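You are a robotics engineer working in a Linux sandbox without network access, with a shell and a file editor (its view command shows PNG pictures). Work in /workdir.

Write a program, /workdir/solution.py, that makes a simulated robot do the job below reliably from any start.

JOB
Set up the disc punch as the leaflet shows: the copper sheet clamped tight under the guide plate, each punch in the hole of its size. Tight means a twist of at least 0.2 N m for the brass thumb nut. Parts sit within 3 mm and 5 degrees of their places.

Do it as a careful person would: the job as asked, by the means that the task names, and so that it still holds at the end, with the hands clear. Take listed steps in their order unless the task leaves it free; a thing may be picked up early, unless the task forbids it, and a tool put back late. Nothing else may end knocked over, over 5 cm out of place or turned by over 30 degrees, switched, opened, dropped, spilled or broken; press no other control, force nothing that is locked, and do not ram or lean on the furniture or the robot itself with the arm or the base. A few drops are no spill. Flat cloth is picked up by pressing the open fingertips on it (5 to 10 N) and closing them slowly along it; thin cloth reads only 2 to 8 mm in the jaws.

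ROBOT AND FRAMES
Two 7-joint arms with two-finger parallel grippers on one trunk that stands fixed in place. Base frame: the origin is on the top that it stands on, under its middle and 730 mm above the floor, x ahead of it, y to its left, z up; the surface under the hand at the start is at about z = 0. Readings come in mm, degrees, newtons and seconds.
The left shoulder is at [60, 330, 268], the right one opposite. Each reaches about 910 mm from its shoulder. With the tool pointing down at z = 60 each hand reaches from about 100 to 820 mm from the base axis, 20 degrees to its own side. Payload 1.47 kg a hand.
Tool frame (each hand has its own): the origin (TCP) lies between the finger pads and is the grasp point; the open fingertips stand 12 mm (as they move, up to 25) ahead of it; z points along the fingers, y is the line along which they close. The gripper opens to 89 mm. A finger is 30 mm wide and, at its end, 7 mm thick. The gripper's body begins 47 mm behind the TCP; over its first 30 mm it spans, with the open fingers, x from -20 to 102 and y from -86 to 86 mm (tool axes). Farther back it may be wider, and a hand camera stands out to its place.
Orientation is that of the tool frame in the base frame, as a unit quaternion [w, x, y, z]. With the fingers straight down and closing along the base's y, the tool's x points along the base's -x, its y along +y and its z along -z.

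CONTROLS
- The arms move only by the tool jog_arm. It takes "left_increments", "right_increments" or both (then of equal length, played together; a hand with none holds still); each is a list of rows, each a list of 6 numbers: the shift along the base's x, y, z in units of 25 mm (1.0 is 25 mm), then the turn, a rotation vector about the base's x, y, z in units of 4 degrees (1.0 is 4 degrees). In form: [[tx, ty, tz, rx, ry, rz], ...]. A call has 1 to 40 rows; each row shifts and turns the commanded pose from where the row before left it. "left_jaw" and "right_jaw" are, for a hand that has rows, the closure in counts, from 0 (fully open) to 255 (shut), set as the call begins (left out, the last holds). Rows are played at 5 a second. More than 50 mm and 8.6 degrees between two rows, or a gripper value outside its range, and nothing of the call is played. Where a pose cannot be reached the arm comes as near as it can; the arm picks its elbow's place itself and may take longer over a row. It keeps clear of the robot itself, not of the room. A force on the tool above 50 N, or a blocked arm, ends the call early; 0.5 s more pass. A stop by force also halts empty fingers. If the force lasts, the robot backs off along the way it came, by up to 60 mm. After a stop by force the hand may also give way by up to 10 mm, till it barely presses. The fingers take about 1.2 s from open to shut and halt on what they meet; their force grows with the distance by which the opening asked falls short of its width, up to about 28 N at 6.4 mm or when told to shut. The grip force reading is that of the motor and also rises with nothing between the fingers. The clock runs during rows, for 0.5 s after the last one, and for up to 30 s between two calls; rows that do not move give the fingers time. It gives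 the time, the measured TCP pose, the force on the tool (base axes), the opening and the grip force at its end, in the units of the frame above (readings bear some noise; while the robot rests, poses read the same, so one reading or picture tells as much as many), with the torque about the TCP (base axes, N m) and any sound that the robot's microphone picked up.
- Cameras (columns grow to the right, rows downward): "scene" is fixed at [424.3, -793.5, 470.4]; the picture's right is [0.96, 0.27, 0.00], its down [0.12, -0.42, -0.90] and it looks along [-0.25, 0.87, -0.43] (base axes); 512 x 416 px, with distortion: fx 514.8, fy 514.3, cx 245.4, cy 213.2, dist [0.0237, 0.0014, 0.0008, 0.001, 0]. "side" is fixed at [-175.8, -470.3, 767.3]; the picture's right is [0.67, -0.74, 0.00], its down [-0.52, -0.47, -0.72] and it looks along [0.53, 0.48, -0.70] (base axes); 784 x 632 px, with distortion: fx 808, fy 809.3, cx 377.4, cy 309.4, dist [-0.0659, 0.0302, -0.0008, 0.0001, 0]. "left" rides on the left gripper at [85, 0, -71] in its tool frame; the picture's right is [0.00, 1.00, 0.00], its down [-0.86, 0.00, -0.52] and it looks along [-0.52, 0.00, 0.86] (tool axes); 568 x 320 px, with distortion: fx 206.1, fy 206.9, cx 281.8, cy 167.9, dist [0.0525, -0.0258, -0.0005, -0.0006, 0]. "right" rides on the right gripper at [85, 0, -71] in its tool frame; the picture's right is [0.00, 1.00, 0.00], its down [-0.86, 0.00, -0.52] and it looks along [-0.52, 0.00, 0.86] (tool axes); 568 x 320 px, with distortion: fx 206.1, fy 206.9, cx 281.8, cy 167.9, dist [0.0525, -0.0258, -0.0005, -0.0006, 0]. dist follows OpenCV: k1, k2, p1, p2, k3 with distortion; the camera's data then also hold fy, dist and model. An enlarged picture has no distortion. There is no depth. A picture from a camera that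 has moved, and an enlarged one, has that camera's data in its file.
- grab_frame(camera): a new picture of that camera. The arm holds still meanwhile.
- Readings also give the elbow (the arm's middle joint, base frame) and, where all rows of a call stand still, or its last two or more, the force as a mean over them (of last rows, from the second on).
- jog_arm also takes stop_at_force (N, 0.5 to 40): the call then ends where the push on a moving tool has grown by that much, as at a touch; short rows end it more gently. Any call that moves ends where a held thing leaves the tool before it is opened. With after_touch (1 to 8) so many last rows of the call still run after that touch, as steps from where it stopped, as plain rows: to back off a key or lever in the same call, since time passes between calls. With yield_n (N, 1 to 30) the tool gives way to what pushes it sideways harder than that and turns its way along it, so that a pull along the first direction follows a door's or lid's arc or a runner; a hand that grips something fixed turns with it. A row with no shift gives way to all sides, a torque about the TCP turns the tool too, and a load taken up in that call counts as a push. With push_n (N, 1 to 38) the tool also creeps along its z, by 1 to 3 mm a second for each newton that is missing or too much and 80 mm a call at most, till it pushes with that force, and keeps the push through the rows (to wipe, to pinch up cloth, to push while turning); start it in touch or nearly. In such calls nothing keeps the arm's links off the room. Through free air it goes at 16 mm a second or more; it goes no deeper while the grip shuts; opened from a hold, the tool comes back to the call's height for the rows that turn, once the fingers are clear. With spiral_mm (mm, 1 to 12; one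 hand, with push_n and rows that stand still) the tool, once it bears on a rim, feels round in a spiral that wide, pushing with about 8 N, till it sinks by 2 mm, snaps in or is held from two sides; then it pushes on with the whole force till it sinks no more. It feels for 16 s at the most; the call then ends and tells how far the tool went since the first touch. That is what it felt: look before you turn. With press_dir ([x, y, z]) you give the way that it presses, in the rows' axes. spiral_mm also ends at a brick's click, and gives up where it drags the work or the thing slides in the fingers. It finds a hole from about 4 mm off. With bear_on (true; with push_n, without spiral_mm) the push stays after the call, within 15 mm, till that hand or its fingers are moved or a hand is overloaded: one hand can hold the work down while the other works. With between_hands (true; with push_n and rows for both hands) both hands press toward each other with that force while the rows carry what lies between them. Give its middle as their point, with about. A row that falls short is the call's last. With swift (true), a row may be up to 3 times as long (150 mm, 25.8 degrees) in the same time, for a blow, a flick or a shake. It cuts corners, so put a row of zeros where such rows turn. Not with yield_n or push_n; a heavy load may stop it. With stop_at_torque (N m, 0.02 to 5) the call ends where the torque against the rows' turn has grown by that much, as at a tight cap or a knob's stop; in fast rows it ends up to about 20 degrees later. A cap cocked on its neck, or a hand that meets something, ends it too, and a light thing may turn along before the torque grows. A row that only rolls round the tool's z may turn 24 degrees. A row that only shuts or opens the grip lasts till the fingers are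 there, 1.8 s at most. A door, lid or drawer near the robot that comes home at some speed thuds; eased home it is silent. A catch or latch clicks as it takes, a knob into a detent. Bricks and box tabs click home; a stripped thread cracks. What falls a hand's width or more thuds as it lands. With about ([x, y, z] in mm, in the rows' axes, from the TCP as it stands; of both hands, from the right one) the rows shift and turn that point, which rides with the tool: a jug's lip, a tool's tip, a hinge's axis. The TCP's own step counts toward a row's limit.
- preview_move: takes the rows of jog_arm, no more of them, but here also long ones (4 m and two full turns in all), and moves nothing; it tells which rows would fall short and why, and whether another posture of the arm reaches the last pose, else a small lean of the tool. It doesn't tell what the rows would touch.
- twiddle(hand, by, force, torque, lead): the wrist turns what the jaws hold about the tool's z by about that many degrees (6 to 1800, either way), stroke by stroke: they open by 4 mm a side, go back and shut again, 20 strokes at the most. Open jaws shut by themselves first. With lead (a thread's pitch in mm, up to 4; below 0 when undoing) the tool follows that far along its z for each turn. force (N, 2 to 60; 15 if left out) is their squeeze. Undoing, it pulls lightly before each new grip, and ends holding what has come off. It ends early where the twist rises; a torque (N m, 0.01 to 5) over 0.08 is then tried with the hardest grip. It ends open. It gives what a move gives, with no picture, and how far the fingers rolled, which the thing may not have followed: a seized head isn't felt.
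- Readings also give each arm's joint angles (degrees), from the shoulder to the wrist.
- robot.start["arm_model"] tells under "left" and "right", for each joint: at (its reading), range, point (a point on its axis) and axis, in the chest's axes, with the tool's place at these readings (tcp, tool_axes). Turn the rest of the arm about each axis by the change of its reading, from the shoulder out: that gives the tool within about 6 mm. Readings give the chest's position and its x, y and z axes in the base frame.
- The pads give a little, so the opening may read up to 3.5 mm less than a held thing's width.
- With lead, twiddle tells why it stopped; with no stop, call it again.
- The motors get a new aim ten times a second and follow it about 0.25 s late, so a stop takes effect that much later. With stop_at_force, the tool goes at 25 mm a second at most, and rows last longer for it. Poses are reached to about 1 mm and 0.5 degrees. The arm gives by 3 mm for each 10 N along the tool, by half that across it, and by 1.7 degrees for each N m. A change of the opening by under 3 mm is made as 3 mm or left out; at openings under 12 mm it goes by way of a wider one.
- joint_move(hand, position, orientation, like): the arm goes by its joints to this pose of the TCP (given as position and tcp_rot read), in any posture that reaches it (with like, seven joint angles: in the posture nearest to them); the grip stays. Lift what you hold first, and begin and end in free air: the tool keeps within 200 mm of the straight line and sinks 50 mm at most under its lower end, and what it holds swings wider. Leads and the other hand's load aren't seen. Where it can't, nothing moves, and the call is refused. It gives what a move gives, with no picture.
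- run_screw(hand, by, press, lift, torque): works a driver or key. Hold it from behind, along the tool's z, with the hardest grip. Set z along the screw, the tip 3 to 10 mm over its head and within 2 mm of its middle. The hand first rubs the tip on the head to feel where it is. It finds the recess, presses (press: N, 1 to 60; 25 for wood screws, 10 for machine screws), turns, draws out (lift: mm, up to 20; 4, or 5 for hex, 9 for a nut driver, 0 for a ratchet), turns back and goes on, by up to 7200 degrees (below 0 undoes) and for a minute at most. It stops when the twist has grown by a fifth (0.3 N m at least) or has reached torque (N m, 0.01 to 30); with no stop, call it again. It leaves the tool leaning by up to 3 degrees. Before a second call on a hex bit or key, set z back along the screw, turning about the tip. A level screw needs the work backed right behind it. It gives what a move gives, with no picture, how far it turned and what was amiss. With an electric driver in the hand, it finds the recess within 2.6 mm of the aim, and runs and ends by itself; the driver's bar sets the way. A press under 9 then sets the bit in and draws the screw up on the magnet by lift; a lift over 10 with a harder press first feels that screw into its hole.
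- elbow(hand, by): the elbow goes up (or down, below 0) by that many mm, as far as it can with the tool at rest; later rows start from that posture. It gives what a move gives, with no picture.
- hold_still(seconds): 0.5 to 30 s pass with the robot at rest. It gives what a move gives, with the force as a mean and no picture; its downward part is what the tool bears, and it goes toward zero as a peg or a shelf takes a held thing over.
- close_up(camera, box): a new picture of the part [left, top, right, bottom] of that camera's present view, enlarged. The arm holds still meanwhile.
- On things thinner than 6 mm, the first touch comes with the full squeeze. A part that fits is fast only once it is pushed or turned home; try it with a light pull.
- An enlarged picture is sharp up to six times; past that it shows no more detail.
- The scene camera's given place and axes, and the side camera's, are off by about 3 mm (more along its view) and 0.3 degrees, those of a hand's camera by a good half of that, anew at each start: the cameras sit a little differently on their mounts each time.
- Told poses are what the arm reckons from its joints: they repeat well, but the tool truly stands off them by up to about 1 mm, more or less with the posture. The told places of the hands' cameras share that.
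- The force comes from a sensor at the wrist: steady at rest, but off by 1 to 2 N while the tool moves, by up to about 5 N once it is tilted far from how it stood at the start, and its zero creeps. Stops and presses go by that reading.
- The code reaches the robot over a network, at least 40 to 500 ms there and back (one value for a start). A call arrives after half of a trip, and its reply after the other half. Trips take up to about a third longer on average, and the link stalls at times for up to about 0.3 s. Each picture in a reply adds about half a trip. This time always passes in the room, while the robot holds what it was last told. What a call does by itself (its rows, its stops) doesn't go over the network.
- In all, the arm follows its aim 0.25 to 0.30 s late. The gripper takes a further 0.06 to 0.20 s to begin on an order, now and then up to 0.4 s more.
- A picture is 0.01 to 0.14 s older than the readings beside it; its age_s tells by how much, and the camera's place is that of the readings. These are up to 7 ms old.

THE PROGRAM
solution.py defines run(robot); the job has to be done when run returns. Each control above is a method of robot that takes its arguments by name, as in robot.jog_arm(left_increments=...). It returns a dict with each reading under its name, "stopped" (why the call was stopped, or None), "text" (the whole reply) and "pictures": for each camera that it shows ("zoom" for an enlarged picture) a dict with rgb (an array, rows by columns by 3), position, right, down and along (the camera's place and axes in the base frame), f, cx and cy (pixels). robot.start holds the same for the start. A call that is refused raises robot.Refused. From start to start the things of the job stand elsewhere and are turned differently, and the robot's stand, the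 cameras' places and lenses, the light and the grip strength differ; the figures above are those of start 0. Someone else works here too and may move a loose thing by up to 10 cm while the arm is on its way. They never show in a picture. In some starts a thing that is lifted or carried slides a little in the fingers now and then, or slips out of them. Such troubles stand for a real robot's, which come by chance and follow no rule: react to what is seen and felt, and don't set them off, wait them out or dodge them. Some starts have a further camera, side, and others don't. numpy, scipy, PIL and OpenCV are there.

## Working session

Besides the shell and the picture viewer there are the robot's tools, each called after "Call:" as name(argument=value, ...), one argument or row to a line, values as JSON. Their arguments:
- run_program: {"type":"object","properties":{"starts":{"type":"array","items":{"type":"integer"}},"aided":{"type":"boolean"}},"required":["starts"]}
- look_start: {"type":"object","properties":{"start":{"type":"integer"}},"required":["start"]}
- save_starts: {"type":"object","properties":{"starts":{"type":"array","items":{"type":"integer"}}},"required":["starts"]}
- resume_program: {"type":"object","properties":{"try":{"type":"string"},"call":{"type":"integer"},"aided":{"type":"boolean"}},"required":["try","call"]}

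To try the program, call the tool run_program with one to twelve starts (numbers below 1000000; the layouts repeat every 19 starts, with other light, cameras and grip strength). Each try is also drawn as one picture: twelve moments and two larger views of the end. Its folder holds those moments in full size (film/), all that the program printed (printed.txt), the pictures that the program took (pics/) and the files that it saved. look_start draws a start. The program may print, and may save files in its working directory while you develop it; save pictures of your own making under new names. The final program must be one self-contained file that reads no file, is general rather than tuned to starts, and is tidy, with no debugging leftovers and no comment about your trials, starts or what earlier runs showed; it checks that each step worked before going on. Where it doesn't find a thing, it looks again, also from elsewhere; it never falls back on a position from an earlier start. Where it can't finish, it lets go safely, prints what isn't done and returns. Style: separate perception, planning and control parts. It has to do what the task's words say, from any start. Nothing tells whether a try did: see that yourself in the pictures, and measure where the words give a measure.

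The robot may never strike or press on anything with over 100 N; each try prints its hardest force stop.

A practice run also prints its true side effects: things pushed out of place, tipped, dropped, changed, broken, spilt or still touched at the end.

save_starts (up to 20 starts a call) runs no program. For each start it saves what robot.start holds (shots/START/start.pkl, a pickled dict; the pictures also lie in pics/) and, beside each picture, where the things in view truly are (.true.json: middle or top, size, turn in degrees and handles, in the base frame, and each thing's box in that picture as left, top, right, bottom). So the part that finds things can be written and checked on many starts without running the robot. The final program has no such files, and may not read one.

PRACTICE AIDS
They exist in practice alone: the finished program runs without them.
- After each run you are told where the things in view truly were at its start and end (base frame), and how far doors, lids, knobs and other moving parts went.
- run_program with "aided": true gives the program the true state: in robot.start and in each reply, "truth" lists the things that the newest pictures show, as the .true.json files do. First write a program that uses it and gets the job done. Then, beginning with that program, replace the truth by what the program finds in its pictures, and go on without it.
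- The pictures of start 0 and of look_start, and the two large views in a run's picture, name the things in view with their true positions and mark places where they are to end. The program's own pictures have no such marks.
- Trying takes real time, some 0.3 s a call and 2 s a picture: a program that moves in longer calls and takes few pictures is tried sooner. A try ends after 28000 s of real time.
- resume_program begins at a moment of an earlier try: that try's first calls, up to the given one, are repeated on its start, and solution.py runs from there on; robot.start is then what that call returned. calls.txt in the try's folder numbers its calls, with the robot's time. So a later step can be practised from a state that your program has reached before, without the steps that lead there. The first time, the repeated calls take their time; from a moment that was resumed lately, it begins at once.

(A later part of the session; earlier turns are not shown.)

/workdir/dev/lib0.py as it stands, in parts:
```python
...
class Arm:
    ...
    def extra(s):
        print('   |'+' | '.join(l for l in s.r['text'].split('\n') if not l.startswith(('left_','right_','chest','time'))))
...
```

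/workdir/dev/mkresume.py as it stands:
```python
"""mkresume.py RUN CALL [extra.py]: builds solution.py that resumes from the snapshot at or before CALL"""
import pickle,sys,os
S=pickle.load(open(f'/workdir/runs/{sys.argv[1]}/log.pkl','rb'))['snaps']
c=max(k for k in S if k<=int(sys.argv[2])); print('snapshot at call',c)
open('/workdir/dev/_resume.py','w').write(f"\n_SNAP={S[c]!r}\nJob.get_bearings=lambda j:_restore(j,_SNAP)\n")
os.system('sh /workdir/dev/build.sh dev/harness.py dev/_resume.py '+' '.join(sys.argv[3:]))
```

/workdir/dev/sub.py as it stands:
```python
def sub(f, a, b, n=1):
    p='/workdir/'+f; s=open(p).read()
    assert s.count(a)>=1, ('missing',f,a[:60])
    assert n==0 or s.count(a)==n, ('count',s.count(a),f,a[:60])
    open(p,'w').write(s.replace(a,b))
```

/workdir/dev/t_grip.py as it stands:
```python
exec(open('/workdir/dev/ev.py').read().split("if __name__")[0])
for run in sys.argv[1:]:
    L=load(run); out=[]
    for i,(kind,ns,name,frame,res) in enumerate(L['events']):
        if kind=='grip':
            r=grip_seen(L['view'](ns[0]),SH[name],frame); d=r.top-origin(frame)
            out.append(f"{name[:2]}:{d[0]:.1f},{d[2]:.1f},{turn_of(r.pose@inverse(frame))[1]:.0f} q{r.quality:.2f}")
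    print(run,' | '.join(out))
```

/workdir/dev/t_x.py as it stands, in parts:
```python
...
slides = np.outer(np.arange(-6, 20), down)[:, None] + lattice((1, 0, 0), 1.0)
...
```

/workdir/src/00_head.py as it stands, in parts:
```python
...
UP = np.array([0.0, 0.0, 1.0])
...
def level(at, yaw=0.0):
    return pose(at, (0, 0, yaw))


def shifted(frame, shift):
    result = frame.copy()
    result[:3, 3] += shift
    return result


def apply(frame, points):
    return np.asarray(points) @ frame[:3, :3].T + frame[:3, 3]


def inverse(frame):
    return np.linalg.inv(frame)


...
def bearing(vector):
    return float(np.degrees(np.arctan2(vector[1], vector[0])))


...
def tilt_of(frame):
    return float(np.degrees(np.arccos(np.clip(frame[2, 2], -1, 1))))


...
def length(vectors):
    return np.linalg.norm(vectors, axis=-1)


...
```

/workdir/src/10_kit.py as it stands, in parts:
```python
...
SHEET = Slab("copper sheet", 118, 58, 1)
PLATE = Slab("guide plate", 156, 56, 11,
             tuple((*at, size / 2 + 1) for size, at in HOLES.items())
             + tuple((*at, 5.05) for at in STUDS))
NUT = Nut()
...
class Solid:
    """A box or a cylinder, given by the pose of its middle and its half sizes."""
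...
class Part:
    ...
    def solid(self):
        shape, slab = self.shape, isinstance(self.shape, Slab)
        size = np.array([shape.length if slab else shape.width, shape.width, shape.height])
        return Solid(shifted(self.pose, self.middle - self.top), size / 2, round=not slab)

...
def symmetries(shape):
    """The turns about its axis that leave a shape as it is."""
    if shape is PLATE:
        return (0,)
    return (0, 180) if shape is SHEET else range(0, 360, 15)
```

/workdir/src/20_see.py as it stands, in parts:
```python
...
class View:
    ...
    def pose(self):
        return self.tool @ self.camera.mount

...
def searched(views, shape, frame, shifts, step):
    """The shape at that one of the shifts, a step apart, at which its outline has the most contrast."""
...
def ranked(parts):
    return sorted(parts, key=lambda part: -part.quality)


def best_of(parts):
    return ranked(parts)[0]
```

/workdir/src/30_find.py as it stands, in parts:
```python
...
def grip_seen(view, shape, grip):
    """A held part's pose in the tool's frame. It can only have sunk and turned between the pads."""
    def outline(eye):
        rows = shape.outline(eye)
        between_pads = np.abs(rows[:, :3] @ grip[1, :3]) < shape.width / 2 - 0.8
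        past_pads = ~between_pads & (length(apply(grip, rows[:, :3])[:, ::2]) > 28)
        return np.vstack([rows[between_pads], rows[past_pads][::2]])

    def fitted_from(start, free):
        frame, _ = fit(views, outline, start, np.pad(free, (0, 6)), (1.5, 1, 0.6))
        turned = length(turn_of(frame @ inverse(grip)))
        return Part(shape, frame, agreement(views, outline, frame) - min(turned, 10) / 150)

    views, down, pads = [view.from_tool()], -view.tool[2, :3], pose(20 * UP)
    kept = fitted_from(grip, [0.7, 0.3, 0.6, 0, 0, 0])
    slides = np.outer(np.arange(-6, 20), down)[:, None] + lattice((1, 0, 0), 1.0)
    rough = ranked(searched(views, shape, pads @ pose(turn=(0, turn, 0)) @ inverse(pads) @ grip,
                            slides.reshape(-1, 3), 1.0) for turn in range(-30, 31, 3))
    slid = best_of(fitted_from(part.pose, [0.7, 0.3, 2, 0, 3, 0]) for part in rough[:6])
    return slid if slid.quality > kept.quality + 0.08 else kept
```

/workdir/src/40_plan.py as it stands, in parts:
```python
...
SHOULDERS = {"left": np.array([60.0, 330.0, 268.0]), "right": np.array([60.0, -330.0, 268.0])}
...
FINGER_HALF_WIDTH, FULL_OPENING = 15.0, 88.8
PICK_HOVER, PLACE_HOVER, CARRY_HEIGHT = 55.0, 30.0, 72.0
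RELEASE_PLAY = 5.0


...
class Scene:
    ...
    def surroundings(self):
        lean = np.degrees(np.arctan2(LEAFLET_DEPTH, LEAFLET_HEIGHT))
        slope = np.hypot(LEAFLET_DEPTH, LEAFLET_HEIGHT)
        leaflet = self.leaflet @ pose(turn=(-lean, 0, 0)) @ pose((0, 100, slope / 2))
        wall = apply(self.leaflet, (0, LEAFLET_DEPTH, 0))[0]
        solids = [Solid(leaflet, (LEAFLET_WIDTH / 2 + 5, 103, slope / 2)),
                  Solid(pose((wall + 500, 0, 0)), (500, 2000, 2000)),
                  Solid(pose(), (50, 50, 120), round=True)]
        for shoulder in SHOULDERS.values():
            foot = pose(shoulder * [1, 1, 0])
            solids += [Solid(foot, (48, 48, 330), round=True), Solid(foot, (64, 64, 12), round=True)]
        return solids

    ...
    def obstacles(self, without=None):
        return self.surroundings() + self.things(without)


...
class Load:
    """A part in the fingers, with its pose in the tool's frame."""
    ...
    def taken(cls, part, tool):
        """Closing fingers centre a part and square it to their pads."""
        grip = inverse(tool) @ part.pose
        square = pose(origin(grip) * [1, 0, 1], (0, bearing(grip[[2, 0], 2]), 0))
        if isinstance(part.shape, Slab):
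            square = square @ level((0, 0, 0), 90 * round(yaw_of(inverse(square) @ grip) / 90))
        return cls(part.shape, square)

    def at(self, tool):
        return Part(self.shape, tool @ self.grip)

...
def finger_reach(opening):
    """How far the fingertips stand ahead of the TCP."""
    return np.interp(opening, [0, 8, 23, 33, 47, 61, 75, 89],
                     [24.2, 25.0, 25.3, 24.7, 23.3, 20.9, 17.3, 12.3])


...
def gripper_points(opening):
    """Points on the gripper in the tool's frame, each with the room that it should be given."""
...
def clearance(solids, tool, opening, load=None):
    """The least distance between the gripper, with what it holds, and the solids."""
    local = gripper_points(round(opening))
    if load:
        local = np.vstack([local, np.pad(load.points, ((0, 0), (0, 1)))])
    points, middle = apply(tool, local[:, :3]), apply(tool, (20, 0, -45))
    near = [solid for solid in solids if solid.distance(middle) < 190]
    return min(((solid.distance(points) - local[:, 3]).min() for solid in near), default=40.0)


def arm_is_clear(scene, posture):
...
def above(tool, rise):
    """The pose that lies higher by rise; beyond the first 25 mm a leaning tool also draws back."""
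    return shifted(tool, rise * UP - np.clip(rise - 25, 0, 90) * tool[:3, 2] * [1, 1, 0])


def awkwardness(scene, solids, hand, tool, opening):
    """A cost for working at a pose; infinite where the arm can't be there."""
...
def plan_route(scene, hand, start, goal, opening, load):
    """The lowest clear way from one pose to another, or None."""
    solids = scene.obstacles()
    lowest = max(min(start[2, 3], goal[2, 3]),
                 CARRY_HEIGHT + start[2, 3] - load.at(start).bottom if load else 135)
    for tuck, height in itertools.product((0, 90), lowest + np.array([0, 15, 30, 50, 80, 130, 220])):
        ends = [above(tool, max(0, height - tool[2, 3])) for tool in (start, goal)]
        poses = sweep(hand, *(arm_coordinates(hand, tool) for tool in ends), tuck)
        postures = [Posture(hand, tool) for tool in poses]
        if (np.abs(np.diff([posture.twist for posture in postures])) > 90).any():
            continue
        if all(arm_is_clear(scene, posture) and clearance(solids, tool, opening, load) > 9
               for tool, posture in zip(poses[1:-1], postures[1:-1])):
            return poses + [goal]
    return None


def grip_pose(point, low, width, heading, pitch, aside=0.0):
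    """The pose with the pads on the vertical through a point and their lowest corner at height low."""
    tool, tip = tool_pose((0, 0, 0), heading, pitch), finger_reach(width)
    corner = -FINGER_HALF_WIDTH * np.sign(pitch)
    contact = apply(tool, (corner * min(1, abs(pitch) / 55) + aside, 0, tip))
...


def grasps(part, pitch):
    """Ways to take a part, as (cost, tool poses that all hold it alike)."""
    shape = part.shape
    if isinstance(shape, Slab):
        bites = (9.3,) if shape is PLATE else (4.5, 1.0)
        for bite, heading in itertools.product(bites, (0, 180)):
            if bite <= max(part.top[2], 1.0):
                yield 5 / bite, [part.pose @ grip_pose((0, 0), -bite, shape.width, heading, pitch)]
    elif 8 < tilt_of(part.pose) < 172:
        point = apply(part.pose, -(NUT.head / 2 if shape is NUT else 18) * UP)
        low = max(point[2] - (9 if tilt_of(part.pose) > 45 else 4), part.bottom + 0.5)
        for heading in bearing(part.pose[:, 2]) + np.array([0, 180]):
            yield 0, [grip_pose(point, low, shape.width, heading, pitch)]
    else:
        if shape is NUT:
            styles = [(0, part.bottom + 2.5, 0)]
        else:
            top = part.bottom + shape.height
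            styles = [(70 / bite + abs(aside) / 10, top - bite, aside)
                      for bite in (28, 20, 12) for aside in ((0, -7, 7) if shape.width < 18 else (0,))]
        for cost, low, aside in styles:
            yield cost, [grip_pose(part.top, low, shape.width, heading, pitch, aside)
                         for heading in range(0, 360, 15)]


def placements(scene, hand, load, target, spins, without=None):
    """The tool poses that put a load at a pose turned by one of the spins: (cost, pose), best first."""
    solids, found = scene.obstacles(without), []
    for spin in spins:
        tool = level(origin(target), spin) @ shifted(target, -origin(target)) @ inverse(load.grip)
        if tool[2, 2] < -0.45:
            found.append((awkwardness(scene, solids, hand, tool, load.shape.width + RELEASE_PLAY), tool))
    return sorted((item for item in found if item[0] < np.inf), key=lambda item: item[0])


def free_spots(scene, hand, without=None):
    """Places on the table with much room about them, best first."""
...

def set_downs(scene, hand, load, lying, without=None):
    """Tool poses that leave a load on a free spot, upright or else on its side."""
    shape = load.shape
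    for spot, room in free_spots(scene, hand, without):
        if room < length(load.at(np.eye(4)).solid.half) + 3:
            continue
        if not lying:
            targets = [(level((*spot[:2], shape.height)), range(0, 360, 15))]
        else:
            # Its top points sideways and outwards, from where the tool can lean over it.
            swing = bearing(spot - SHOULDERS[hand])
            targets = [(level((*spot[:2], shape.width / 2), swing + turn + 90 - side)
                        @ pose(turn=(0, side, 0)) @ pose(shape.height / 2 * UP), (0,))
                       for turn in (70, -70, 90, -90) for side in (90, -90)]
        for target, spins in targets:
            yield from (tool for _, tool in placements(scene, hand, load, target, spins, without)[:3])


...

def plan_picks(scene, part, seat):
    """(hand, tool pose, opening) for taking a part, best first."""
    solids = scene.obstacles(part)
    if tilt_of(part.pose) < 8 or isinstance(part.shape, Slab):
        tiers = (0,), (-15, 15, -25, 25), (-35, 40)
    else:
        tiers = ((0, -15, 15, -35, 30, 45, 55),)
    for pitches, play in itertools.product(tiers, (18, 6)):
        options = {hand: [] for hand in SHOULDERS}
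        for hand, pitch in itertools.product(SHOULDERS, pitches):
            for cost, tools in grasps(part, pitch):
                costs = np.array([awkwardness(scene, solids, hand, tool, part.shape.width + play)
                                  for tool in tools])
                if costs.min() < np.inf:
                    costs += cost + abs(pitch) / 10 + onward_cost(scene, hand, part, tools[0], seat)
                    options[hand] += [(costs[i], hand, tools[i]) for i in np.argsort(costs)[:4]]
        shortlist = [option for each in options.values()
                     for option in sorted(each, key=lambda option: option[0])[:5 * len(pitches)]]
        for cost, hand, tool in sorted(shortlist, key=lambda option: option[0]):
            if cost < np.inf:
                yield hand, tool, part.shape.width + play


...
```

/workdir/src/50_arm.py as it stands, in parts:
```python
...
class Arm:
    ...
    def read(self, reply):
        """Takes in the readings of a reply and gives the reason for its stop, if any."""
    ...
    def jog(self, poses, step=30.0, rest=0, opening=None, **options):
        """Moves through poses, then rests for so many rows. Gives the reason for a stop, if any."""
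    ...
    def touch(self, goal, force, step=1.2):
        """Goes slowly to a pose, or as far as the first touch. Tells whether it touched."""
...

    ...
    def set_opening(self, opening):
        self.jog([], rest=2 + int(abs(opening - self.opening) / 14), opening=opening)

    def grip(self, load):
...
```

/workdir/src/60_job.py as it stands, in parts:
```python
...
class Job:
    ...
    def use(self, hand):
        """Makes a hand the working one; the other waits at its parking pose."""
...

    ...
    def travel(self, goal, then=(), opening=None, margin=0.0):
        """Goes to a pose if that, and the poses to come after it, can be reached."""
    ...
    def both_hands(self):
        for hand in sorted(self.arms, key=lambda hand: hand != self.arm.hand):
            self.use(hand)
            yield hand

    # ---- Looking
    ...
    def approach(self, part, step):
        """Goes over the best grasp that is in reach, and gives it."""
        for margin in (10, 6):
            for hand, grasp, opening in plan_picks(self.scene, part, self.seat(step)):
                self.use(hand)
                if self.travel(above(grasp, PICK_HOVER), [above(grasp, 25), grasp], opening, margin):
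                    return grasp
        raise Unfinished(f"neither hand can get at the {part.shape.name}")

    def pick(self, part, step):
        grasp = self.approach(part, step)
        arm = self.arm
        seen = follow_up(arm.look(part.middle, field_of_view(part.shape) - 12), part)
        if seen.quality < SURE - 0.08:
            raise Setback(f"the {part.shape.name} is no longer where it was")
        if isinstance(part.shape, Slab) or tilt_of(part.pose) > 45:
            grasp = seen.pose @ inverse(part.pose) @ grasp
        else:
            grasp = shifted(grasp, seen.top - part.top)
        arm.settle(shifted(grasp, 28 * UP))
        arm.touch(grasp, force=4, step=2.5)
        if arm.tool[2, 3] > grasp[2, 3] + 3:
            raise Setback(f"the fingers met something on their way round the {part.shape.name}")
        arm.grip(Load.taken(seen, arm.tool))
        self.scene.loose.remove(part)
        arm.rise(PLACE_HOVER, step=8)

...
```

```bash
cd /workdir
python - <<'EOF'
exec(open('/workdir/dev/sub.py').read())
sub('src/30_find.py','''    rough = ranked(searched(views, shape, pads @ pose(turn=(0, turn, 0)) @ inverse(pads) @ grip,
                            slides.reshape(-1, 3), 1.0) for turn in range(-30, 31, 3))
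    slid = best_of(fitted_from(part.pose, [0.7, 0.3, 2, 0, 3, 0]) for part in rough[:6])''','''    rough = (searched(views, shape, pads @ pose(turn=(0, turn, 0)) @ inverse(pads) @ grip,
                      slides.reshape(-1, 3), 1.0) for turn in range(-30, 31, 3))
    slid = best_of(fitted_from(part.pose, [0.7, 0.3, 2, 0, 3, 0]) for part in rough)''')
sub('src/30_find.py','np.arange(-6, 20)','np.arange(-6, 26)')
sub('src/40_plan.py','''            solids += [Solid(foot, (48, 48, 330), round=True), Solid(foot, (64, 64, 12), round=True)]''','''            solids.append(Solid(foot, (62, 62, 330), round=True))''')
sub('src/40_plan.py','''    local = gripper_points(round(opening))
    body = local[local[:, 3] > 0]
    if (apply(tool, body[:, :3])[:, 2] < body[:, 3]).any():
        return np.inf
    room = clearance(solids, tool, opening)
    return postures[0].strain + 8 / (1 + min(room, 20)) if room > 0.5 else np.inf
''','''    local = gripper_points(round(opening))
    points = apply(tool, local[:, :3])
    room = clearance(solids, tool, opening)
    if room < 0.5 or (points[:, 2] < local[:, 3]).any():
        return np.inf
    from_pedestal = length((points - SHOULDERS[hand])[:, :2]).min()
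    return postures[0].strain + 8 / (1 + min(room, 20)) + max(0, 85 - from_pedestal) / 2
''')
s=open('/workdir/src/40_plan.py').read()
a=s.index('def grasps('); b=s.index('def placements(')
s=s[:a]+'''def grasps(part, pitch):
    """Ways to take a part, as (cost, tool poses that all hold it alike)."""
    shape = part.shape
    if isinstance(shape, Slab):
        bites = (9.3, 6.5, 4.5) if shape is PLATE else (8.0, 4.5, 0.0)
        for bite, aside, heading in itertools.product(bites, (0, -14, 14), (0, 180)):
            yield (30 / (bite + 2) + abs(aside) / 3,
                   [part.pose @ grip_pose((aside, 0), -bite, shape.width, heading, pitch)])
    elif 8 < tilt_of(part.pose) < 172:
        depths = (NUT.head / 2,) if shape is NUT else (18, 6, 32, 48)
        for (cost, depth), bite in itertools.product(enumerate(depths), (9, 4)):
            point = apply(part.pose, -depth * UP)
            low = max(point[2] - bite, part.bottom + 0.8)
            for heading in bearing(part.pose[:, 2]) + np.array([0, 180]):
                yield cost + 8 / bite, [grip_pose(point, low, shape.width, heading, pitch)]
    else:
        outward = min((part.top - shoulder for shoulder in SHOULDERS.values()), key=length)
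        for bite, aside in itertools.product((14.5,) if shape is NUT else (28, 20, 12), (0, -7, 7)):
            yield (70 / bite + abs(aside) / 8,
                   [grip_pose(part.top, part.bottom + shape.height - bite, shape.width, heading, pitch, aside)
                    for heading in bearing(outward) + np.arange(0, 360, 15)])


'''+s[b:]
a=s.index('def set_downs('); b=s.index('def plan_picks(')
s=s[:a]+'''def lean(part, tool):
    """By how much the tool would have to lean to hold the part upright."""
    return 180 - tilt_of(inverse(tool) @ part.pose)


def can_be_raised(scene, solids, part):
    """Whether a hand can lean so far over the top of a lying part that it can stand it up."""
    _, (tool,) = min(itertools.islice(grasps(part, STEEP_PITCH), 2), key=lambda way: lean(part, way[1][0]))
    return any(awkwardness(scene, solids, hand, tool, FULL_OPENING) < 3 for hand in SHOULDERS)


def set_downs(scene, hand, load, lying, without=None):
    """Tool poses that leave a load on a free spot, upright or else on its side."""
    shape, solids = load.shape, scene.obstacles(without)
    for spot, room in free_spots(scene, hand, without):
        if room < length(load.at(np.eye(4)).solid.half) + 3:
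            continue
        targets = [level((*spot[:2], shape.height))]
        if lying:
            targets = [pose((*spot[:2], shape.width / 2), (0, side, 0)) for side in (90, -90)]
        for target in targets:
            tools = (tool for _, tool in placements(scene, hand, load, target, range(0, 360, 15), without)
                     if not lying or can_be_raised(scene, solids, load.at(tool)))
            yield from itertools.islice(tools, 3)


def onward_cost(scene, hand, part, tool, seat):
    """What it takes to bring a part to its seat once it is held like this."""
    load = Load.taken(part, tool)
    if tilt_of(part.pose) < 30:
        direct = placements(scene, hand, load, seat, symmetries(part.shape), part)
        if direct:
            return direct[0][0]
    angle = lean(part, tool)
    if angle < 58 and next(set_downs(scene, hand, load, False, part), None) is not None:
        return 12 + angle / 10
    return 30 + abs(angle - 90) / 10 if angle < 148 else np.inf


'''+s[b:]
s=s.replace("tiers = ((0, -15, 15, -35, 30, 45, 55),)","tiers = ((0, -15, 15, -35, 30, 45, STEEP_PITCH),)")
s=s.replace("RELEASE_PLAY = 5.0\n","RELEASE_PLAY, STEEP_PITCH = 5.0, 55\nSAG = 12.0  # room left under a load in case it sinks in the fingers\n")
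s=s.replace("55.0, 30.0, 72.0","55.0, 30.0, 78.0")
s=s.replace("clearance(solids, tool, opening, load) > 9\n","clearance(solids, shifted(tool, -SAG * UP), opening, load) > 8\n")
open('/workdir/src/40_plan.py','w').write(s)
sub('src/60_job.py','''                self.use(hand)
                if self.travel(above(grasp, PICK_HOVER), [above(grasp, 25), grasp], opening, margin):''','''                self.use(hand)
                self.arm.set_opening(opening)
                if self.travel(above(grasp, PICK_HOVER), [above(grasp, 25), grasp], margin=margin):''')
sub('src/60_job.py','for margin in (10, 6):','for margin in (7, 3):')
sub('src/60_job.py','''        arm.touch(grasp, force=4, step=2.5)
''','''        flush = apply(inverse(seen.pose) @ grasp, finger_reach(part.shape.width) * UP)[2] > -2
        if part.shape is SHEET and flush:
            arm.touch(shifted(grasp, -8 * UP), force=4, step=0.8)
        else:
            arm.touch(grasp, force=4, step=2.5)
''')
sub('src/50_arm.py','''        self.jog([], rest=2 + int(abs(opening - self.opening) / 14), opening=opening)
''','''        if abs(opening - self.opening) > 1.5:
            self.jog([], rest=2 + int(abs(opening - self.opening) / 14), opening=opening)
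''')
EOF
cat dev/t_plan.py; sh dev/build.sh dev/harness.py
```

```text
exec(open('dev/t_common.py').read())
die=Part(DIE,level((318,-48,26),-90)); sc=Scene(die,level((435,-48,0),-90))
sc.fitted=[Part(PLATE,die.pose@pose((0,0,12)))]+[Part(NUT,die.pose@pose((*s,29))) for s in STUDS]
print(len(gripper_points(30)))
for hand,T in (('left',tool_pose((319.9,26.1,366.7),0)),('right',tool_pose((389.6,-329.8,300),180)),('right',tool_pose((172,-446,60),134)),('right',tool_pose((104,-183,60),253)),('right',tool_pose((120,-261,60),229,-25))):
    p=Posture(hand,T); print(p.elbow,p.stretch.round(),round(p.twist),round(p.bend))
for d in HOLES:
    part=Part(PUNCHES[d],level((250,-200,60))); seat=die.pose@pose((*HOLES[d],61)); out=[]
    for c,tools in grasps(part,0):
        load=Load.taken(part,tools[0]); pl=placements(sc,'right',load,seat,symmetries(part.shape))
        out.append(f"{origin(load.grip).round()}:"+(f"h{tool_angles(pl[0][1])[0]:.0f} room {clearance(sc.obstacles(),pl[0][1],d+5):.1f}" if pl else '-'))
    t=time.time(); h,T,o=next(plan_picks(sc,part,seat)); print(d,out,h,origin(inverse(T)@part.pose).round(),round(time.time()-t,2))
    sc.fitted.append(Part(PUNCHES[d],seat))
1754 solution.py
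```

Call:
run_program(
  starts=[8,13,4,5,6,7,12,15],
  aided=true,
)

```text
start 8: the program ran to its end; ended at 624 s after 384 calls; force stops 0; side effects: none; picture: runs/020_start8/film.png
truly, at the start (base frame, mm): copper sheet middle [210.0, 194.0, 17.0], turned -82.0 degrees; guide plate middle [309.0, 208.0, 21.0], turned -82.0 degrees; ten millimetre punch middle [300.0, -232.0, 35.0], turned -98.0 degrees; twelve millimetre punch middle [290.0, -303.0, 35.0], turned -98.0 degrees; fourteen millimetre punch middle [295.0, -268.0, 35.0], turned -98.0 degrees; sixteen millimetre punch middle [186.0, -140.0, 30.0], turned 34.0 degrees; nineteen millimetre punch middle [197.0, -302.0, 30.0], turned 130.0 degrees; twenty-two millimetre punch middle [82.0, -203.0, 30.0], turned -26.0 degrees; twenty-five millimetre punch middle [86.0, -71.0, 30.0], turned 170.0 degrees; brass thumb nut middle [202.0, -39.0, 9.0], turned 171.0 degrees; brass thumb nut middle [201.0, 25.0, 9.0], turned 110.0 degrees; punch leaflet middle [516.0, -64.0, 133.0], turned -86.0 degrees; blue t-shirt middle [288.0, -548.0, 27.0], its own corners (two of the hem, then the upper outer ends) [[337.0, -493.0, 39.0], [338.0, -644.0, 6.0], [192.0, -563.0, 5.0], [320.0, -474.0, 31.0]], the middle of its top edge [333.0, -482.0, 6.0], 25% lying open; plate rest middle [259.0, 201.0, 8.0], turned -82.0 degrees; punch stand middle [322.0, -253.0, 10.0], turned -98.0 degrees; shirt tray middle [190.0, -556.0, 20.0], turned -90.0 degrees
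truly, at the end (base frame, mm): copper sheet middle [210.0, 194.0, 17.0], turned -82.0 degrees; guide plate middle [309.0, 208.0, 21.0], turned -82.0 degrees; ten millimetre punch middle [300.0, -232.0, 35.0], turned -98.0 degrees; twelve millimetre punch middle [290.0, -303.0, 35.0], turned -98.0 degrees; fourteen millimetre punch middle [295.0, -268.0, 35.0], turned -98.0 degrees; sixteen millimetre punch middle [186.0, -140.0, 30.0], turned 34.0 degrees; nineteen millimetre punch middle [197.0, -302.0, 30.0], turned 130.0 degrees; twenty-two millimetre punch middle [82.0, -203.0, 30.0], turned -26.0 degrees; twenty-five millimetre punch middle [86.0, -71.0, 30.0], turned 170.0 degrees; brass thumb nut middle [201.0, 25.0, 9.0], turned 110.0 degrees; plate rest middle [259.0, 201.0, 8.0], turned -82.0 degrees; silver spacer bead middle [201.0, 348.0, 5.0], turned -90.0 degrees; green round bead middle [263.0, 352.0, 8.0], turned -90.0 degrees; blue barrel bead middle [325.0, 353.0, 9.0], turned -90.0 degrees; black drum bead middle [200.0, 408.0, 7.0], turned -90.0 degrees; cream round bead middle [267.0, 414.0, 9.0], turned -90.0 degrees
[83] Setback: the fingers met something on their way round the copper sheet.
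[143] Setback: the fingers met something on their way round the copper sheet.
[203] Setback: the fingers met something on their way round the copper sheet.
[263] Setback: the fingers met something on their way round the copper sheet.
[323] Setback: the fingers met something on their way round the copper sheet.
[383] Setback: the fingers met something on their way round the copper sheet.
[384] Stopped, since there were too many setbacks. Not done: put on the copper sheet, put on the guide plate, put on the thumb nut, put 
[384] cpu 28s

start 13: the program ran to its end; ended at 857 s after 496 calls; force stops 0; side effects: none; picture: runs/020_start13/film.png
truly, at the start (base frame, mm): copper sheet middle [132.0, 65.0, 17.0], turned -79.0 degrees; guide plate middle [230.0, 84.0, 21.0], turned -79.0 degrees; ten millimetre punch middle [265.0, -342.0, 35.0], turned -66.0 degrees; twelve millimetre punch middle [295.0, -407.0, 35.0], turned -66.0 degrees; fourteen millimetre punch middle [280.0, -374.0, 35.0], turned -66.0 degrees; sixteen millimetre punch middle [120.0, -261.0, 30.0], turned -62.0 degrees; nineteen millimetre punch middle [172.0, -446.0, 30.0], turned -130.0 degrees; twenty-two millimetre punch middle [165.0, -205.0, 30.0], turned 80.0 degrees; twenty-five millimetre punch middle [337.0, -67.0, 30.0], turned -170.0 degrees; brass thumb nut middle [39.0, -98.0, 9.0], turned -167.0 degrees; brass thumb nut middle [163.0, -127.0, 9.0], turned 96.0 degrees; punch leaflet middle [482.0, -148.0, 133.0], turned -90.0 degrees; purple t-shirt middle [47.0, -665.0, 24.0], its own corners (two of the hem, then the upper outer ends) [[2.0, -643.0, 5.0], [34.0, -647.0, 6.0], [-15.0, -634.0, 7.0], [77.0, -719.0, 5.0]], the middle of its top edge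 [54.0, -596.0, 6.0], 28% lying open; shirt tray middle [140.0, -656.0, 20.0], turned -90.0 degrees; blue t-shirt middle [238.0, -648.0, 27.0], its own corners (two of the hem, then the upper outer ends) [[287.0, -593.0, 39.0], [288.0, -744.0, 6.0], [142.0, -663.0, 5.0], [270.0, -574.0, 31.0]], the middle of its top edge [283.0, -582.0, 6.0], 25% lying open; plate rest middle [181.0, 75.0, 8.0], turned -79.0 degrees
truly, at the end (base frame, mm): copper sheet middle [268.0, -148.0, 27.0], turned -90.0 degrees; guide plate middle [268.0, -148.0, 33.0], turned -90.0 degrees; ten millimetre punch middle [265.0, -342.0, 35.0], turned -66.0 degrees; twelve millimetre punch middle [295.0, -407.0, 35.0], turned -66.0 degrees; fourteen millimetre punch middle [280.0, -374.0, 35.0], turned -66.0 degrees; sixteen millimetre punch middle [120.0, -261.0, 30.0], turned -62.0 degrees; nineteen millimetre punch middle [172.0, -446.0, 30.0], turned -130.0 degrees; twenty-two millimetre punch middle [165.0, -205.0, 30.0], turned 80.0 degrees; twenty-five millimetre punch middle [337.0, -67.0, 30.0], turned -170.0 degrees; brass thumb nut middle [39.0, -98.0, 9.0], turned -167.0 degrees; brass thumb nut middle [268.0, -82.0, 54.0], turned 92.0 degrees; plate rest middle [181.0, 75.0, 8.0], turned -79.0 degrees; findings block middle [293.0, 612.0, 12.0], turned -90.0 degrees; punch stand middle [295.0, -348.0, 10.0], turned -66.0 degrees; pendant leaflet middle [482.0, 447.0, 133.0], turned -90.0 degrees; gold end ball middle [140.0, 442.0, 7.0], turned -90.0 degrees
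[187] Setback: the fingers met something on their way round the thumb nut.
[245] Setback: the right hand fell short.
[310] Setback: the fingers met something on their way round the thumb nut.
[368] Setback: the right hand fell short.
[430] Setback: the fingers met something on their way round the thumb nut.
[495] Setback: the fingers met something on their way round the thumb nut.
[496] Stopped, since there were too many setbacks. Not done: put on the thumb nut, put on the 25 mm punch, put on the 22 mm punch, put o
[496] cpu 41s

start 4: the program ran to its end; ended at 1528 s after 498 calls; force stops 0; side effects: none; picture: runs/020_start4/film.png
truly, at the start (base frame, mm): copper sheet middle [184.0, 202.0, 17.0], turned -122.0 degrees; guide plate middle [269.0, 150.0, 21.0], turned -122.0 degrees; ten millimetre punch middle [297.0, -272.0, 35.0], turned -80.0 degrees; twelve millimetre punch middle [310.0, -342.0, 35.0], turned -80.0 degrees; fourteen millimetre punch middle [304.0, -307.0, 35.0], turned -80.0 degrees; sixteen millimetre punch middle [173.0, 54.0, 30.0], turned -75.0 degrees; nineteen millimetre punch middle [400.0, -65.0, 30.0], turned -77.0 degrees; twenty-two millimetre punch middle [104.0, -28.0, 30.0], turned -32.0 degrees; twenty-five millimetre punch middle [197.0, -126.0, 30.0], turned 25.0 degrees; brass thumb nut middle [134.0, -108.0, 9.0], turned -103.0 degrees; brass thumb nut middle [377.0, 81.0, 9.0], turned -116.0 degrees; punch leaflet middle [531.0, -32.0, 133.0], turned -91.0 degrees; punch stand middle [324.0, -285.0, 10.0], turned -80.0 degrees; plate rest middle [227.0, 176.0, 8.0], turned -122.0 degrees; blue barrel bead middle [325.0, 353.0, 9.0], turned -90.0 degrees; green round bead middle [263.0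, 352.0, 8.0], turned -90.0 degrees
truly, at the end (base frame, mm): copper sheet middle [319.0, -48.0, 27.0], turned -90.0 degrees; guide plate middle [318.0, -49.0, 33.0], turned -90.0 degrees; ten millimetre punch middle [302.0, -8.0, 57.0], turned 41.0 degrees; twelve millimetre punch middle [301.0, -33.0, 57.0], turned 72.0 degrees; fourteen millimetre punch middle [302.0, -61.0, 57.0], turned -41.0 degrees; sixteen millimetre punch middle [301.0, -89.0, 57.0], turned -158.0 degrees; nineteen millimetre punch middle [329.0, -11.0, 57.0], turned 5.0 degrees; twenty-two millimetre punch middle [329.0, -46.0, 57.0], turned -99.0 degrees; twenty-five millimetre punch middle [329.0, -84.0, 57.0], turned 45.0 degrees; brass thumb nut middle [318.0, -114.0, 47.0], turned -91.0 degrees; brass thumb nut middle [318.0, 18.0, 47.0], turned -115.0 degrees; blue t-shirt middle [288.0, -548.0, 27.0], its own corners (two of the hem, then the upper outer ends) [[337.0, -493.0, 39.0], [338.0, -644.0, 6.0], [192.0, -563.0, 5.0], [320.0, -474.0, 31.0]], the middle of its top edge [333.0, -482.0, 6.0], 25% lying open; shirt tray middle [190.0, -556.0, 20.0], turned -90.0 degrees; gold end ball middle [190.0, 542.0, 7.0], turned -90.0 degrees; pendant bar middle [343.0, 688.0, 53.0], turned -90.0 degrees; gold end ball middle [194.0, 484.0, 7.0], turned -90.0 degrees
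[498] The disc punch is set up.
[498] cpu 25s

start 5: the program ran to its end; ended at 778 s after 477 calls; force stops 0; side effects: none; picture: runs/020_start5/film.png
truly, at the start (base frame, mm): copper sheet middle [304.0, 188.0, 17.0], turned -66.0 degrees; guide plate middle [396.0, 228.0, 21.0], turned -66.0 degrees; ten millimetre punch middle [354.0, -245.0, 35.0], turned -90.0 degrees; twelve millimetre punch middle [354.0, -317.0, 35.0], turned -90.0 degrees; fourteen millimetre punch middle [354.0, -281.0, 35.0], turned -90.0 degrees; sixteen millimetre punch middle [445.0, -188.0, 30.0], turned 110.0 degrees; nineteen millimetre punch middle [268.0, -110.0, 30.0], turned 3.0 degrees; twenty-two millimetre punch middle [343.0, -70.0, 30.0], turned 108.0 degrees; twenty-five millimetre punch middle [227.0, -175.0, 30.0], turned 171.0 degrees; brass thumb nut middle [243.0, -242.0, 9.0], turned -173.0 degrees; brass thumb nut middle [330.0, -21.0, 9.0], turned 75.0 degrees; punch stand middle [378.0, -263.0, 10.0], turned -90.0 degrees; punch leaflet middle [580.0, -134.0, 133.0], turned -86.0 degrees; blue t-shirt middle [388.0, -548.0, 27.0], its own corners (two of the hem, then the upper outer ends) [[437.0, -493.0, 39.0], [438.0, -644.0, 6.0], [292.0, -563.0, 5.0], [420.0, -474.0, 31.0]], the middle of its top edge [433.0, -482.0, 6.0], 25% lying open; plate rest middle [350.0, 208.0, 8.0], turned -66.0 degrees; shirt tray middle [290.0, -556.0, 20.0], turned -90.0 degrees
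truly, at the end (base frame, mm): copper sheet middle [418.0, -49.0, 27.0], turned -90.0 degrees; guide plate middle [418.0, -48.0, 33.0], turned -90.0 degrees; ten millimetre punch middle [354.0, -245.0, 35.0], turned -90.0 degrees; twelve millimetre punch middle [354.0, -317.0, 35.0], turned -90.0 degrees; fourteen millimetre punch middle [354.0, -281.0, 35.0], turned -90.0 degrees; sixteen millimetre punch middle [445.0, -188.0, 30.0], turned 110.0 degrees; nineteen millimetre punch middle [268.0, -110.0, 30.0], turned 3.0 degrees; twenty-two millimetre punch middle [343.0, -70.0, 30.0], turned 108.0 degrees; twenty-five millimetre punch middle [227.0, -175.0, 30.0], turned 171.0 degrees; brass thumb nut middle [243.0, -242.0, 9.0], turned -173.0 degrees; brass thumb nut middle [418.0, 18.0, 54.0], turned 71.0 degrees; punch stand middle [378.0, -263.0, 10.0], turned -90.0 degrees; shirt tray middle [290.0, -556.0, 20.0], turned -90.0 degrees; purple t-shirt middle [197.0, -565.0, 24.0], its own corners (two of the hem, then the upper outer ends) [[152.0, -543.0, 5.0], [184.0, -547.0, 6.0], [135.0, -534.0, 7.0], [227.0, -619.0, 5.0]], the middle of its top edge [204.0, -496.0, 6.0], 28% lying open; gold end ball middle [290.0, 542.0, 7.0], turned -90.0 degrees; punch leaflet middle [580.0, -134.0, 133.0], turned -86.0 degrees
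[176] Setback: the fingers met something on their way round the thumb nut.
[236] Setback: the fingers met something on their way round the thumb nut.
[296] Setback: the fingers met something on their way round the thumb nut.
[356] Setback: the fingers met something on their way round the thumb nut.
[416] Setback: the fingers met something on their way round the thumb nut.
[476] Setback: the fingers met something on their way round the thumb nut.
[477] Stopped, since there were too many setbacks. Not done: put on the thumb nut, put on the 25 mm punch, put on the 22 mm punch, put o
[477] cpu 32s

start 6: the program ran to its end; ended at 1339 s after 555 calls; force stops 0; side effects: none; picture: runs/020_start6/film.png
truly, at the start (base frame, mm): copper sheet middle [276.0, 67.0, 17.0], turned -77.0 degrees; guide plate middle [374.0, 89.0, 21.0], turned -77.0 degrees; ten millimetre punch middle [297.0, -363.0, 35.0], turned -89.0 degrees; twelve millimetre punch middle [298.0, -435.0, 35.0], turned -89.0 degrees; fourteen millimetre punch middle [297.0, -399.0, 35.0], turned -89.0 degrees; sixteen millimetre punch middle [193.0, -161.0, 30.0], turned 18.0 degrees; nineteen millimetre punch middle [407.0, -345.0, 30.0], turned -22.0 degrees; twenty-two millimetre punch middle [227.0, -350.0, 30.0], turned 146.0 degrees; twenty-five millimetre punch middle [184.0, -460.0, 30.0], turned -118.0 degrees; brass thumb nut middle [225.0, -110.0, 9.0], turned 92.0 degrees; brass thumb nut middle [286.0, -248.0, 9.0], turned -91.0 degrees; purple t-shirt middle [147.0, -665.0, 24.0], its own corners (two of the hem, then the upper outer ends) [[102.0, -643.0, 5.0], [134.0, -647.0, 6.0], [85.0, -634.0, 7.0], [177.0, -719.0, 5.0]], the middle of its top edge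 [154.0, -596.0, 6.0], 28% lying open; plate rest middle [325.0, 78.0, 8.0], turned -77.0 degrees; shirt tray middle [240.0, -656.0, 20.0], turned -90.0 degrees; blue t-shirt middle [338.0, -648.0, 27.0], its own corners (two of the hem, then the upper outer ends) [[387.0, -593.0, 39.0], [388.0, -744.0, 6.0], [242.0, -663.0, 5.0], [370.0, -574.0, 31.0]], the middle of its top edge [383.0, -582.0, 6.0], 25% lying open; punch leaflet middle [572.0, -231.0, 133.0], turned -89.0 degrees
truly, at the end (base frame, mm): copper sheet middle [368.0, -148.0, 27.0], turned -90.0 degrees; guide plate middle [368.0, -149.0, 33.0], turned -90.0 degrees; ten millimetre punch middle [352.0, -108.0, 57.0], turned -126.0 degrees; twelve millimetre punch middle [352.0, -134.0, 57.0], turned -80.0 degrees; fourteen millimetre punch middle [352.0, -161.0, 57.0], turned -24.0 degrees; sixteen millimetre punch middle [352.0, -189.0, 57.0], turned -109.0 degrees; nineteen millimetre punch middle [379.0, -110.0, 57.0], turned 86.0 degrees; twenty-two millimetre punch middle [380.0, -145.0, 57.0], turned -132.0 degrees; twenty-five millimetre punch middle [380.0, -184.0, 57.0], turned 3.0 degrees; brass thumb nut middle [368.0, -214.0, 47.0], turned 17.0 degrees; brass thumb nut middle [368.0, -82.0, 47.0], turned -118.0 degrees; pendant bar middle [393.0, 588.0, 53.0], turned -90.0 degrees; blue t-shirt middle [338.0, -648.0, 27.0], its own corners (two of the hem, then the upper outer ends) [[387.0, -593.0, 39.0], [388.0, -744.0, 6.0], [242.0, -663.0, 5.0], [370.0, -574.0, 31.0]], the middle of its top edge [383.0, -582.0, 6.0], 25% lying open; pendant bar middle [393.0, 636.0, 53.0], turned -90.0 degrees; shirt tray middle [240.0, -656.0, 20.0], turned -90.0 degrees; purple t-shirt middle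 [147.0, -665.0, 24.0], its own corners (two of the hem, then the upper outer ends) [[102.0, -643.0, 5.0], [134.0, -647.0, 6.0], [85.0, -634.0, 7.0], [177.0, -719.0, 5.0]], the middle of its top edge [154.0, -596.0, 6.0], 28% lying open
[126] Setback: the guide plate left the fingers.
[555] The disc punch is set up.
[555] cpu 30s

start 7: the program ran to its end; ended at 1273 s after 470 calls; force stops 0; side effects: none; picture: runs/020_start7/film.png
truly, at the start (base frame, mm): copper sheet middle [305.0, 189.0, 17.0], turned -117.0 degrees; guide plate middle [394.0, 143.0, 21.0], turned -117.0 degrees; ten millimetre punch middle [345.0, -246.0, 35.0], turned -96.0 degrees; twelve millimetre punch middle [337.0, -318.0, 35.0], turned -96.0 degrees; fourteen millimetre punch middle [341.0, -282.0, 35.0], turned -96.0 degrees; sixteen millimetre punch middle [312.0, -89.0, 30.0], turned 1.0 degrees; nineteen millimetre punch middle [466.0, -220.0, 30.0], turned 163.0 degrees; twenty-two millimetre punch middle [230.0, -227.0, 30.0], turned 151.0 degrees; twenty-five millimetre punch middle [252.0, -85.0, 30.0], turned -144.0 degrees; brass thumb nut middle [509.0, 190.0, 9.0], turned -81.0 degrees; brass thumb nut middle [250.0, -38.0, 9.0], turned -84.0 degrees; punch stand middle [367.0, -267.0, 10.0], turned -96.0 degrees; plate rest middle [350.0, 166.0, 8.0], turned -117.0 degrees; punch leaflet middle [613.0, -97.0, 133.0], turned -92.0 degrees; blue t-shirt middle [388.0, -548.0, 27.0], its own corners (two of the hem, then the upper outer ends) [[437.0, -493.0, 39.0], [438.0, -644.0, 6.0], [292.0, -563.0, 5.0], [420.0, -474.0, 31.0]], the middle of its top edge [433.0, -482.0, 6.0], 25% lying open; shirt tray middle [290.0, -556.0, 20.0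], turned -90.0 degrees
truly, at the end (base frame, mm): copper sheet middle [418.0, -47.0, 27.0], turned -90.0 degrees; guide plate middle [418.0, -49.0, 33.0], turned -90.0 degrees; ten millimetre punch middle [402.0, -8.0, 57.0], turned -143.0 degrees; twelve millimetre punch middle [402.0, -34.0, 57.0], turned -144.0 degrees; fourteen millimetre punch middle [402.0, -61.0, 57.0], turned 149.0 degrees; sixteen millimetre punch middle [402.0, -89.0, 57.0], turned -59.0 degrees; nineteen millimetre punch middle [429.0, -11.0, 57.0], turned -137.0 degrees; twenty-two millimetre punch middle [430.0, -45.0, 57.0], turned -152.0 degrees; twenty-five millimetre punch middle [429.0, -84.0, 57.0], turned -106.0 degrees; brass thumb nut middle [418.0, -114.0, 47.0], turned -160.0 degrees; brass thumb nut middle [418.0, 18.0, 47.0], turned -95.0 degrees; purple t-shirt middle [197.0, -565.0, 24.0], its own corners (two of the hem, then the upper outer ends) [[152.0, -543.0, 5.0], [184.0, -547.0, 6.0], [135.0, -534.0, 7.0], [227.0, -619.0, 5.0]], the middle of its top edge [204.0, -496.0, 6.0], 28% lying open; shirt tray middle [290.0, -556.0, 20.0], turned -90.0 degrees; gold end ball middle [290.0, 542.0, 7.0], turned -90.0 degrees; blue t-shirt middle [388.0, -548.0, 27.0], its own corners (two of the hem, then the upper outer ends) [[437.0, -493.0, 39.0], [438.0, -644.0, 6.0], [292.0, -563.0, 5.0], [420.0, -474.0, 31.0]], the middle of its top edge [433.0, -482.0, 6.0], 25% lying open; gold end ball middle [294.0, 484.0, 7.0], turned -90.0 degrees
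[470] The disc punch is set up.
[470] cpu 27s

start 12: the program ran to its end; ended at 1281 s after 499 calls; force stops 0; side effects: none; picture: runs/020_start12/film.png
truly, at the start (base frame, mm): copper sheet middle [262.0, 185.0, 17.0], turned -91.0 degrees; guide plate middle [362.0, 183.0, 21.0], turned -91.0 degrees; ten millimetre punch middle [239.0, -239.0, 35.0], turned -90.0 degrees; twelve millimetre punch middle [239.0, -311.0, 35.0], turned -90.0 degrees; fourteen millimetre punch middle [239.0, -275.0, 35.0], turned -90.0 degrees; sixteen millimetre punch middle [187.0, 136.0, 30.0], turned -52.0 degrees; nineteen millimetre punch middle [368.0, -136.0, 30.0], turned -13.0 degrees; twenty-two millimetre punch middle [127.0, -246.0, 30.0], turned 68.0 degrees; twenty-five millimetre punch middle [201.0, 69.0, 30.0], turned -47.0 degrees; brass thumb nut middle [175.0, -60.0, 9.0], turned 172.0 degrees; brass thumb nut middle [213.0, -119.0, 9.0], turned 154.0 degrees; punch leaflet middle [521.0, -34.0, 133.0], turned -88.0 degrees; punch stand middle [263.0, -257.0, 10.0], turned -90.0 degrees; plate rest middle [312.0, 184.0, 8.0], turned -91.0 degrees; blue t-shirt middle [288.0, -548.0, 27.0], its own corners (two of the hem, then the upper outer ends) [[337.0, -493.0, 39.0], [338.0, -644.0, 6.0], [192.0, -563.0, 5.0], [320.0, -474.0, 31.0]], the middle of its top edge [333.0, -482.0, 6.0], 25% lying open
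truly, at the end (base frame, mm): copper sheet middle [318.0, -48.0, 27.0], turned -90.0 degrees; guide plate middle [318.0, -48.0, 33.0], turned -90.0 degrees; ten millimetre punch middle [302.0, -7.0, 57.0], turned 18.0 degrees; twelve millimetre punch middle [302.0, -33.0, 57.0], turned 68.0 degrees; fourteen millimetre punch middle [302.0, -60.0, 57.0], turned 146.0 degrees; sixteen millimetre punch middle [302.0, -89.0, 57.0], turned -10.0 degrees; nineteen millimetre punch middle [330.0, -10.0, 57.0], turned 120.0 degrees; twenty-two millimetre punch middle [329.0, -45.0, 57.0], turned 107.0 degrees; twenty-five millimetre punch middle [329.0, -84.0, 57.0], turned -45.0 degrees; brass thumb nut middle [318.0, -114.0, 47.0], turned 115.0 degrees; brass thumb nut middle [318.0, 18.0, 47.0], turned 168.0 degrees; blue t-shirt middle [288.0, -548.0, 27.0], its own corners (two of the hem, then the upper outer ends) [[337.0, -493.0, 39.0], [338.0, -644.0, 6.0], [192.0, -563.0, 5.0], [320.0, -474.0, 31.0]], the middle of its top edge [333.0, -482.0, 6.0], 25% lying open; shirt tray middle [190.0, -556.0, 20.0], turned -90.0 degrees; pendant bar middle [343.0, 688.0, 53.0], turned -90.0 degrees; purple t-shirt middle [97.0, -565.0, 24.0], its own corners (two of the hem, then the upper outer ends) [[52.0, -543.0, 5.0], [84.0, -547.0, 6.0], [35.0, -534.0, 7.0], [127.0, -619.0, 5.0]], the middle of its top edge [104.0, -496.0, 6.0], 28% lying open; cream round bead middle [267.0, 414.0, 9.0], turned -90.0 degrees
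[499] The disc punch is set up.
[499] cpu 26s

start 15: the program ran to its end; ended at 1209 s after 471 calls; force stops 0; side effects: none; picture: runs/020_start15/film.png
truly, at the start (base frame, mm): copper sheet middle [240.0, 156.0, 17.0], turned -89.0 degrees; guide plate middle [340.0, 158.0, 21.0], turned -89.0 degrees; ten millimetre punch middle [368.0, -248.0, 35.0], turned -88.0 degrees; twelve millimetre punch middle [370.0, -319.0, 35.0], turned -88.0 degrees; fourteen millimetre punch middle [369.0, -283.0, 35.0], turned -88.0 degrees; sixteen millimetre punch middle [241.0, 5.0, 30.0], turned 178.0 degrees; nineteen millimetre punch middle [198.0, -351.0, 30.0], turned 131.0 degrees; twenty-two millimetre punch middle [477.0, -177.0, 30.0], turned 83.0 degrees; twenty-five millimetre punch middle [479.0, -310.0, 30.0], turned 180.0 degrees; brass thumb nut middle [342.0, 27.0, 9.0], turned 106.0 degrees; brass thumb nut middle [255.0, -330.0, 9.0], turned 86.0 degrees; punch leaflet middle [632.0, -48.0, 133.0], turned -90.0 degrees; blue t-shirt middle [388.0, -548.0, 27.0], its own corners (two of the hem, then the upper outer ends) [[437.0, -493.0, 39.0], [438.0, -644.0, 6.0], [292.0, -563.0, 5.0], [420.0, -474.0, 31.0]], the middle of its top edge [433.0, -482.0, 6.0], 25% lying open; punch stand middle [392.0, -265.0, 10.0], turned -88.0 degrees; shirt tray middle [290.0, -556.0, 20.0], turned -90.0 degrees; plate rest middle [290.0, 157.0, 8.0], turned -89.0 degrees
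truly, at the end (base frame, mm): copper sheet middle [419.0, -49.0, 27.0], turned -90.0 degrees; guide plate middle [418.0, -49.0, 33.0], turned -90.0 degrees; ten millimetre punch middle [402.0, -8.0, 57.0], turned -148.0 degrees; twelve millimetre punch middle [402.0, -34.0, 57.0], turned -165.0 degrees; fourteen millimetre punch middle [402.0, -60.0, 57.0], turned 158.0 degrees; sixteen millimetre punch middle [402.0, -89.0, 57.0], turned 103.0 degrees; nineteen millimetre punch middle [429.0, -10.0, 57.0], turned -131.0 degrees; twenty-two millimetre punch middle [429.0, -45.0, 57.0], turned 138.0 degrees; twenty-five millimetre punch middle [430.0, -84.0, 57.0], turned -108.0 degrees; brass thumb nut middle [418.0, 18.0, 47.0], turned 18.0 degrees; brass thumb nut middle [418.0, -114.0, 47.0], turned 64.0 degrees; purple t-shirt middle [197.0, -565.0, 24.0], its own corners (two of the hem, then the upper outer ends) [[152.0, -543.0, 5.0], [184.0, -547.0, 6.0], [135.0, -534.0, 7.0], [227.0, -619.0, 5.0]], the middle of its top edge [204.0, -496.0, 6.0], 28% lying open; shirt tray middle [290.0, -556.0, 20.0], turned -90.0 degrees; blue t-shirt middle [388.0, -548.0, 27.0], its own corners (two of the hem, then the upper outer ends) [[437.0, -493.0, 39.0], [438.0, -644.0, 6.0], [292.0, -563.0, 5.0], [420.0, -474.0, 31.0]], the middle of its top edge [433.0, -482.0, 6.0], 25% lying open; black drum bead middle [300.0, 408.0, 7.0], turned -90.0 degrees; pendant bar middle [443.0, 688.0, 53.0], turned -90.0 degrees
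[471] The disc punch is set up.
[471] cpu 28s
```

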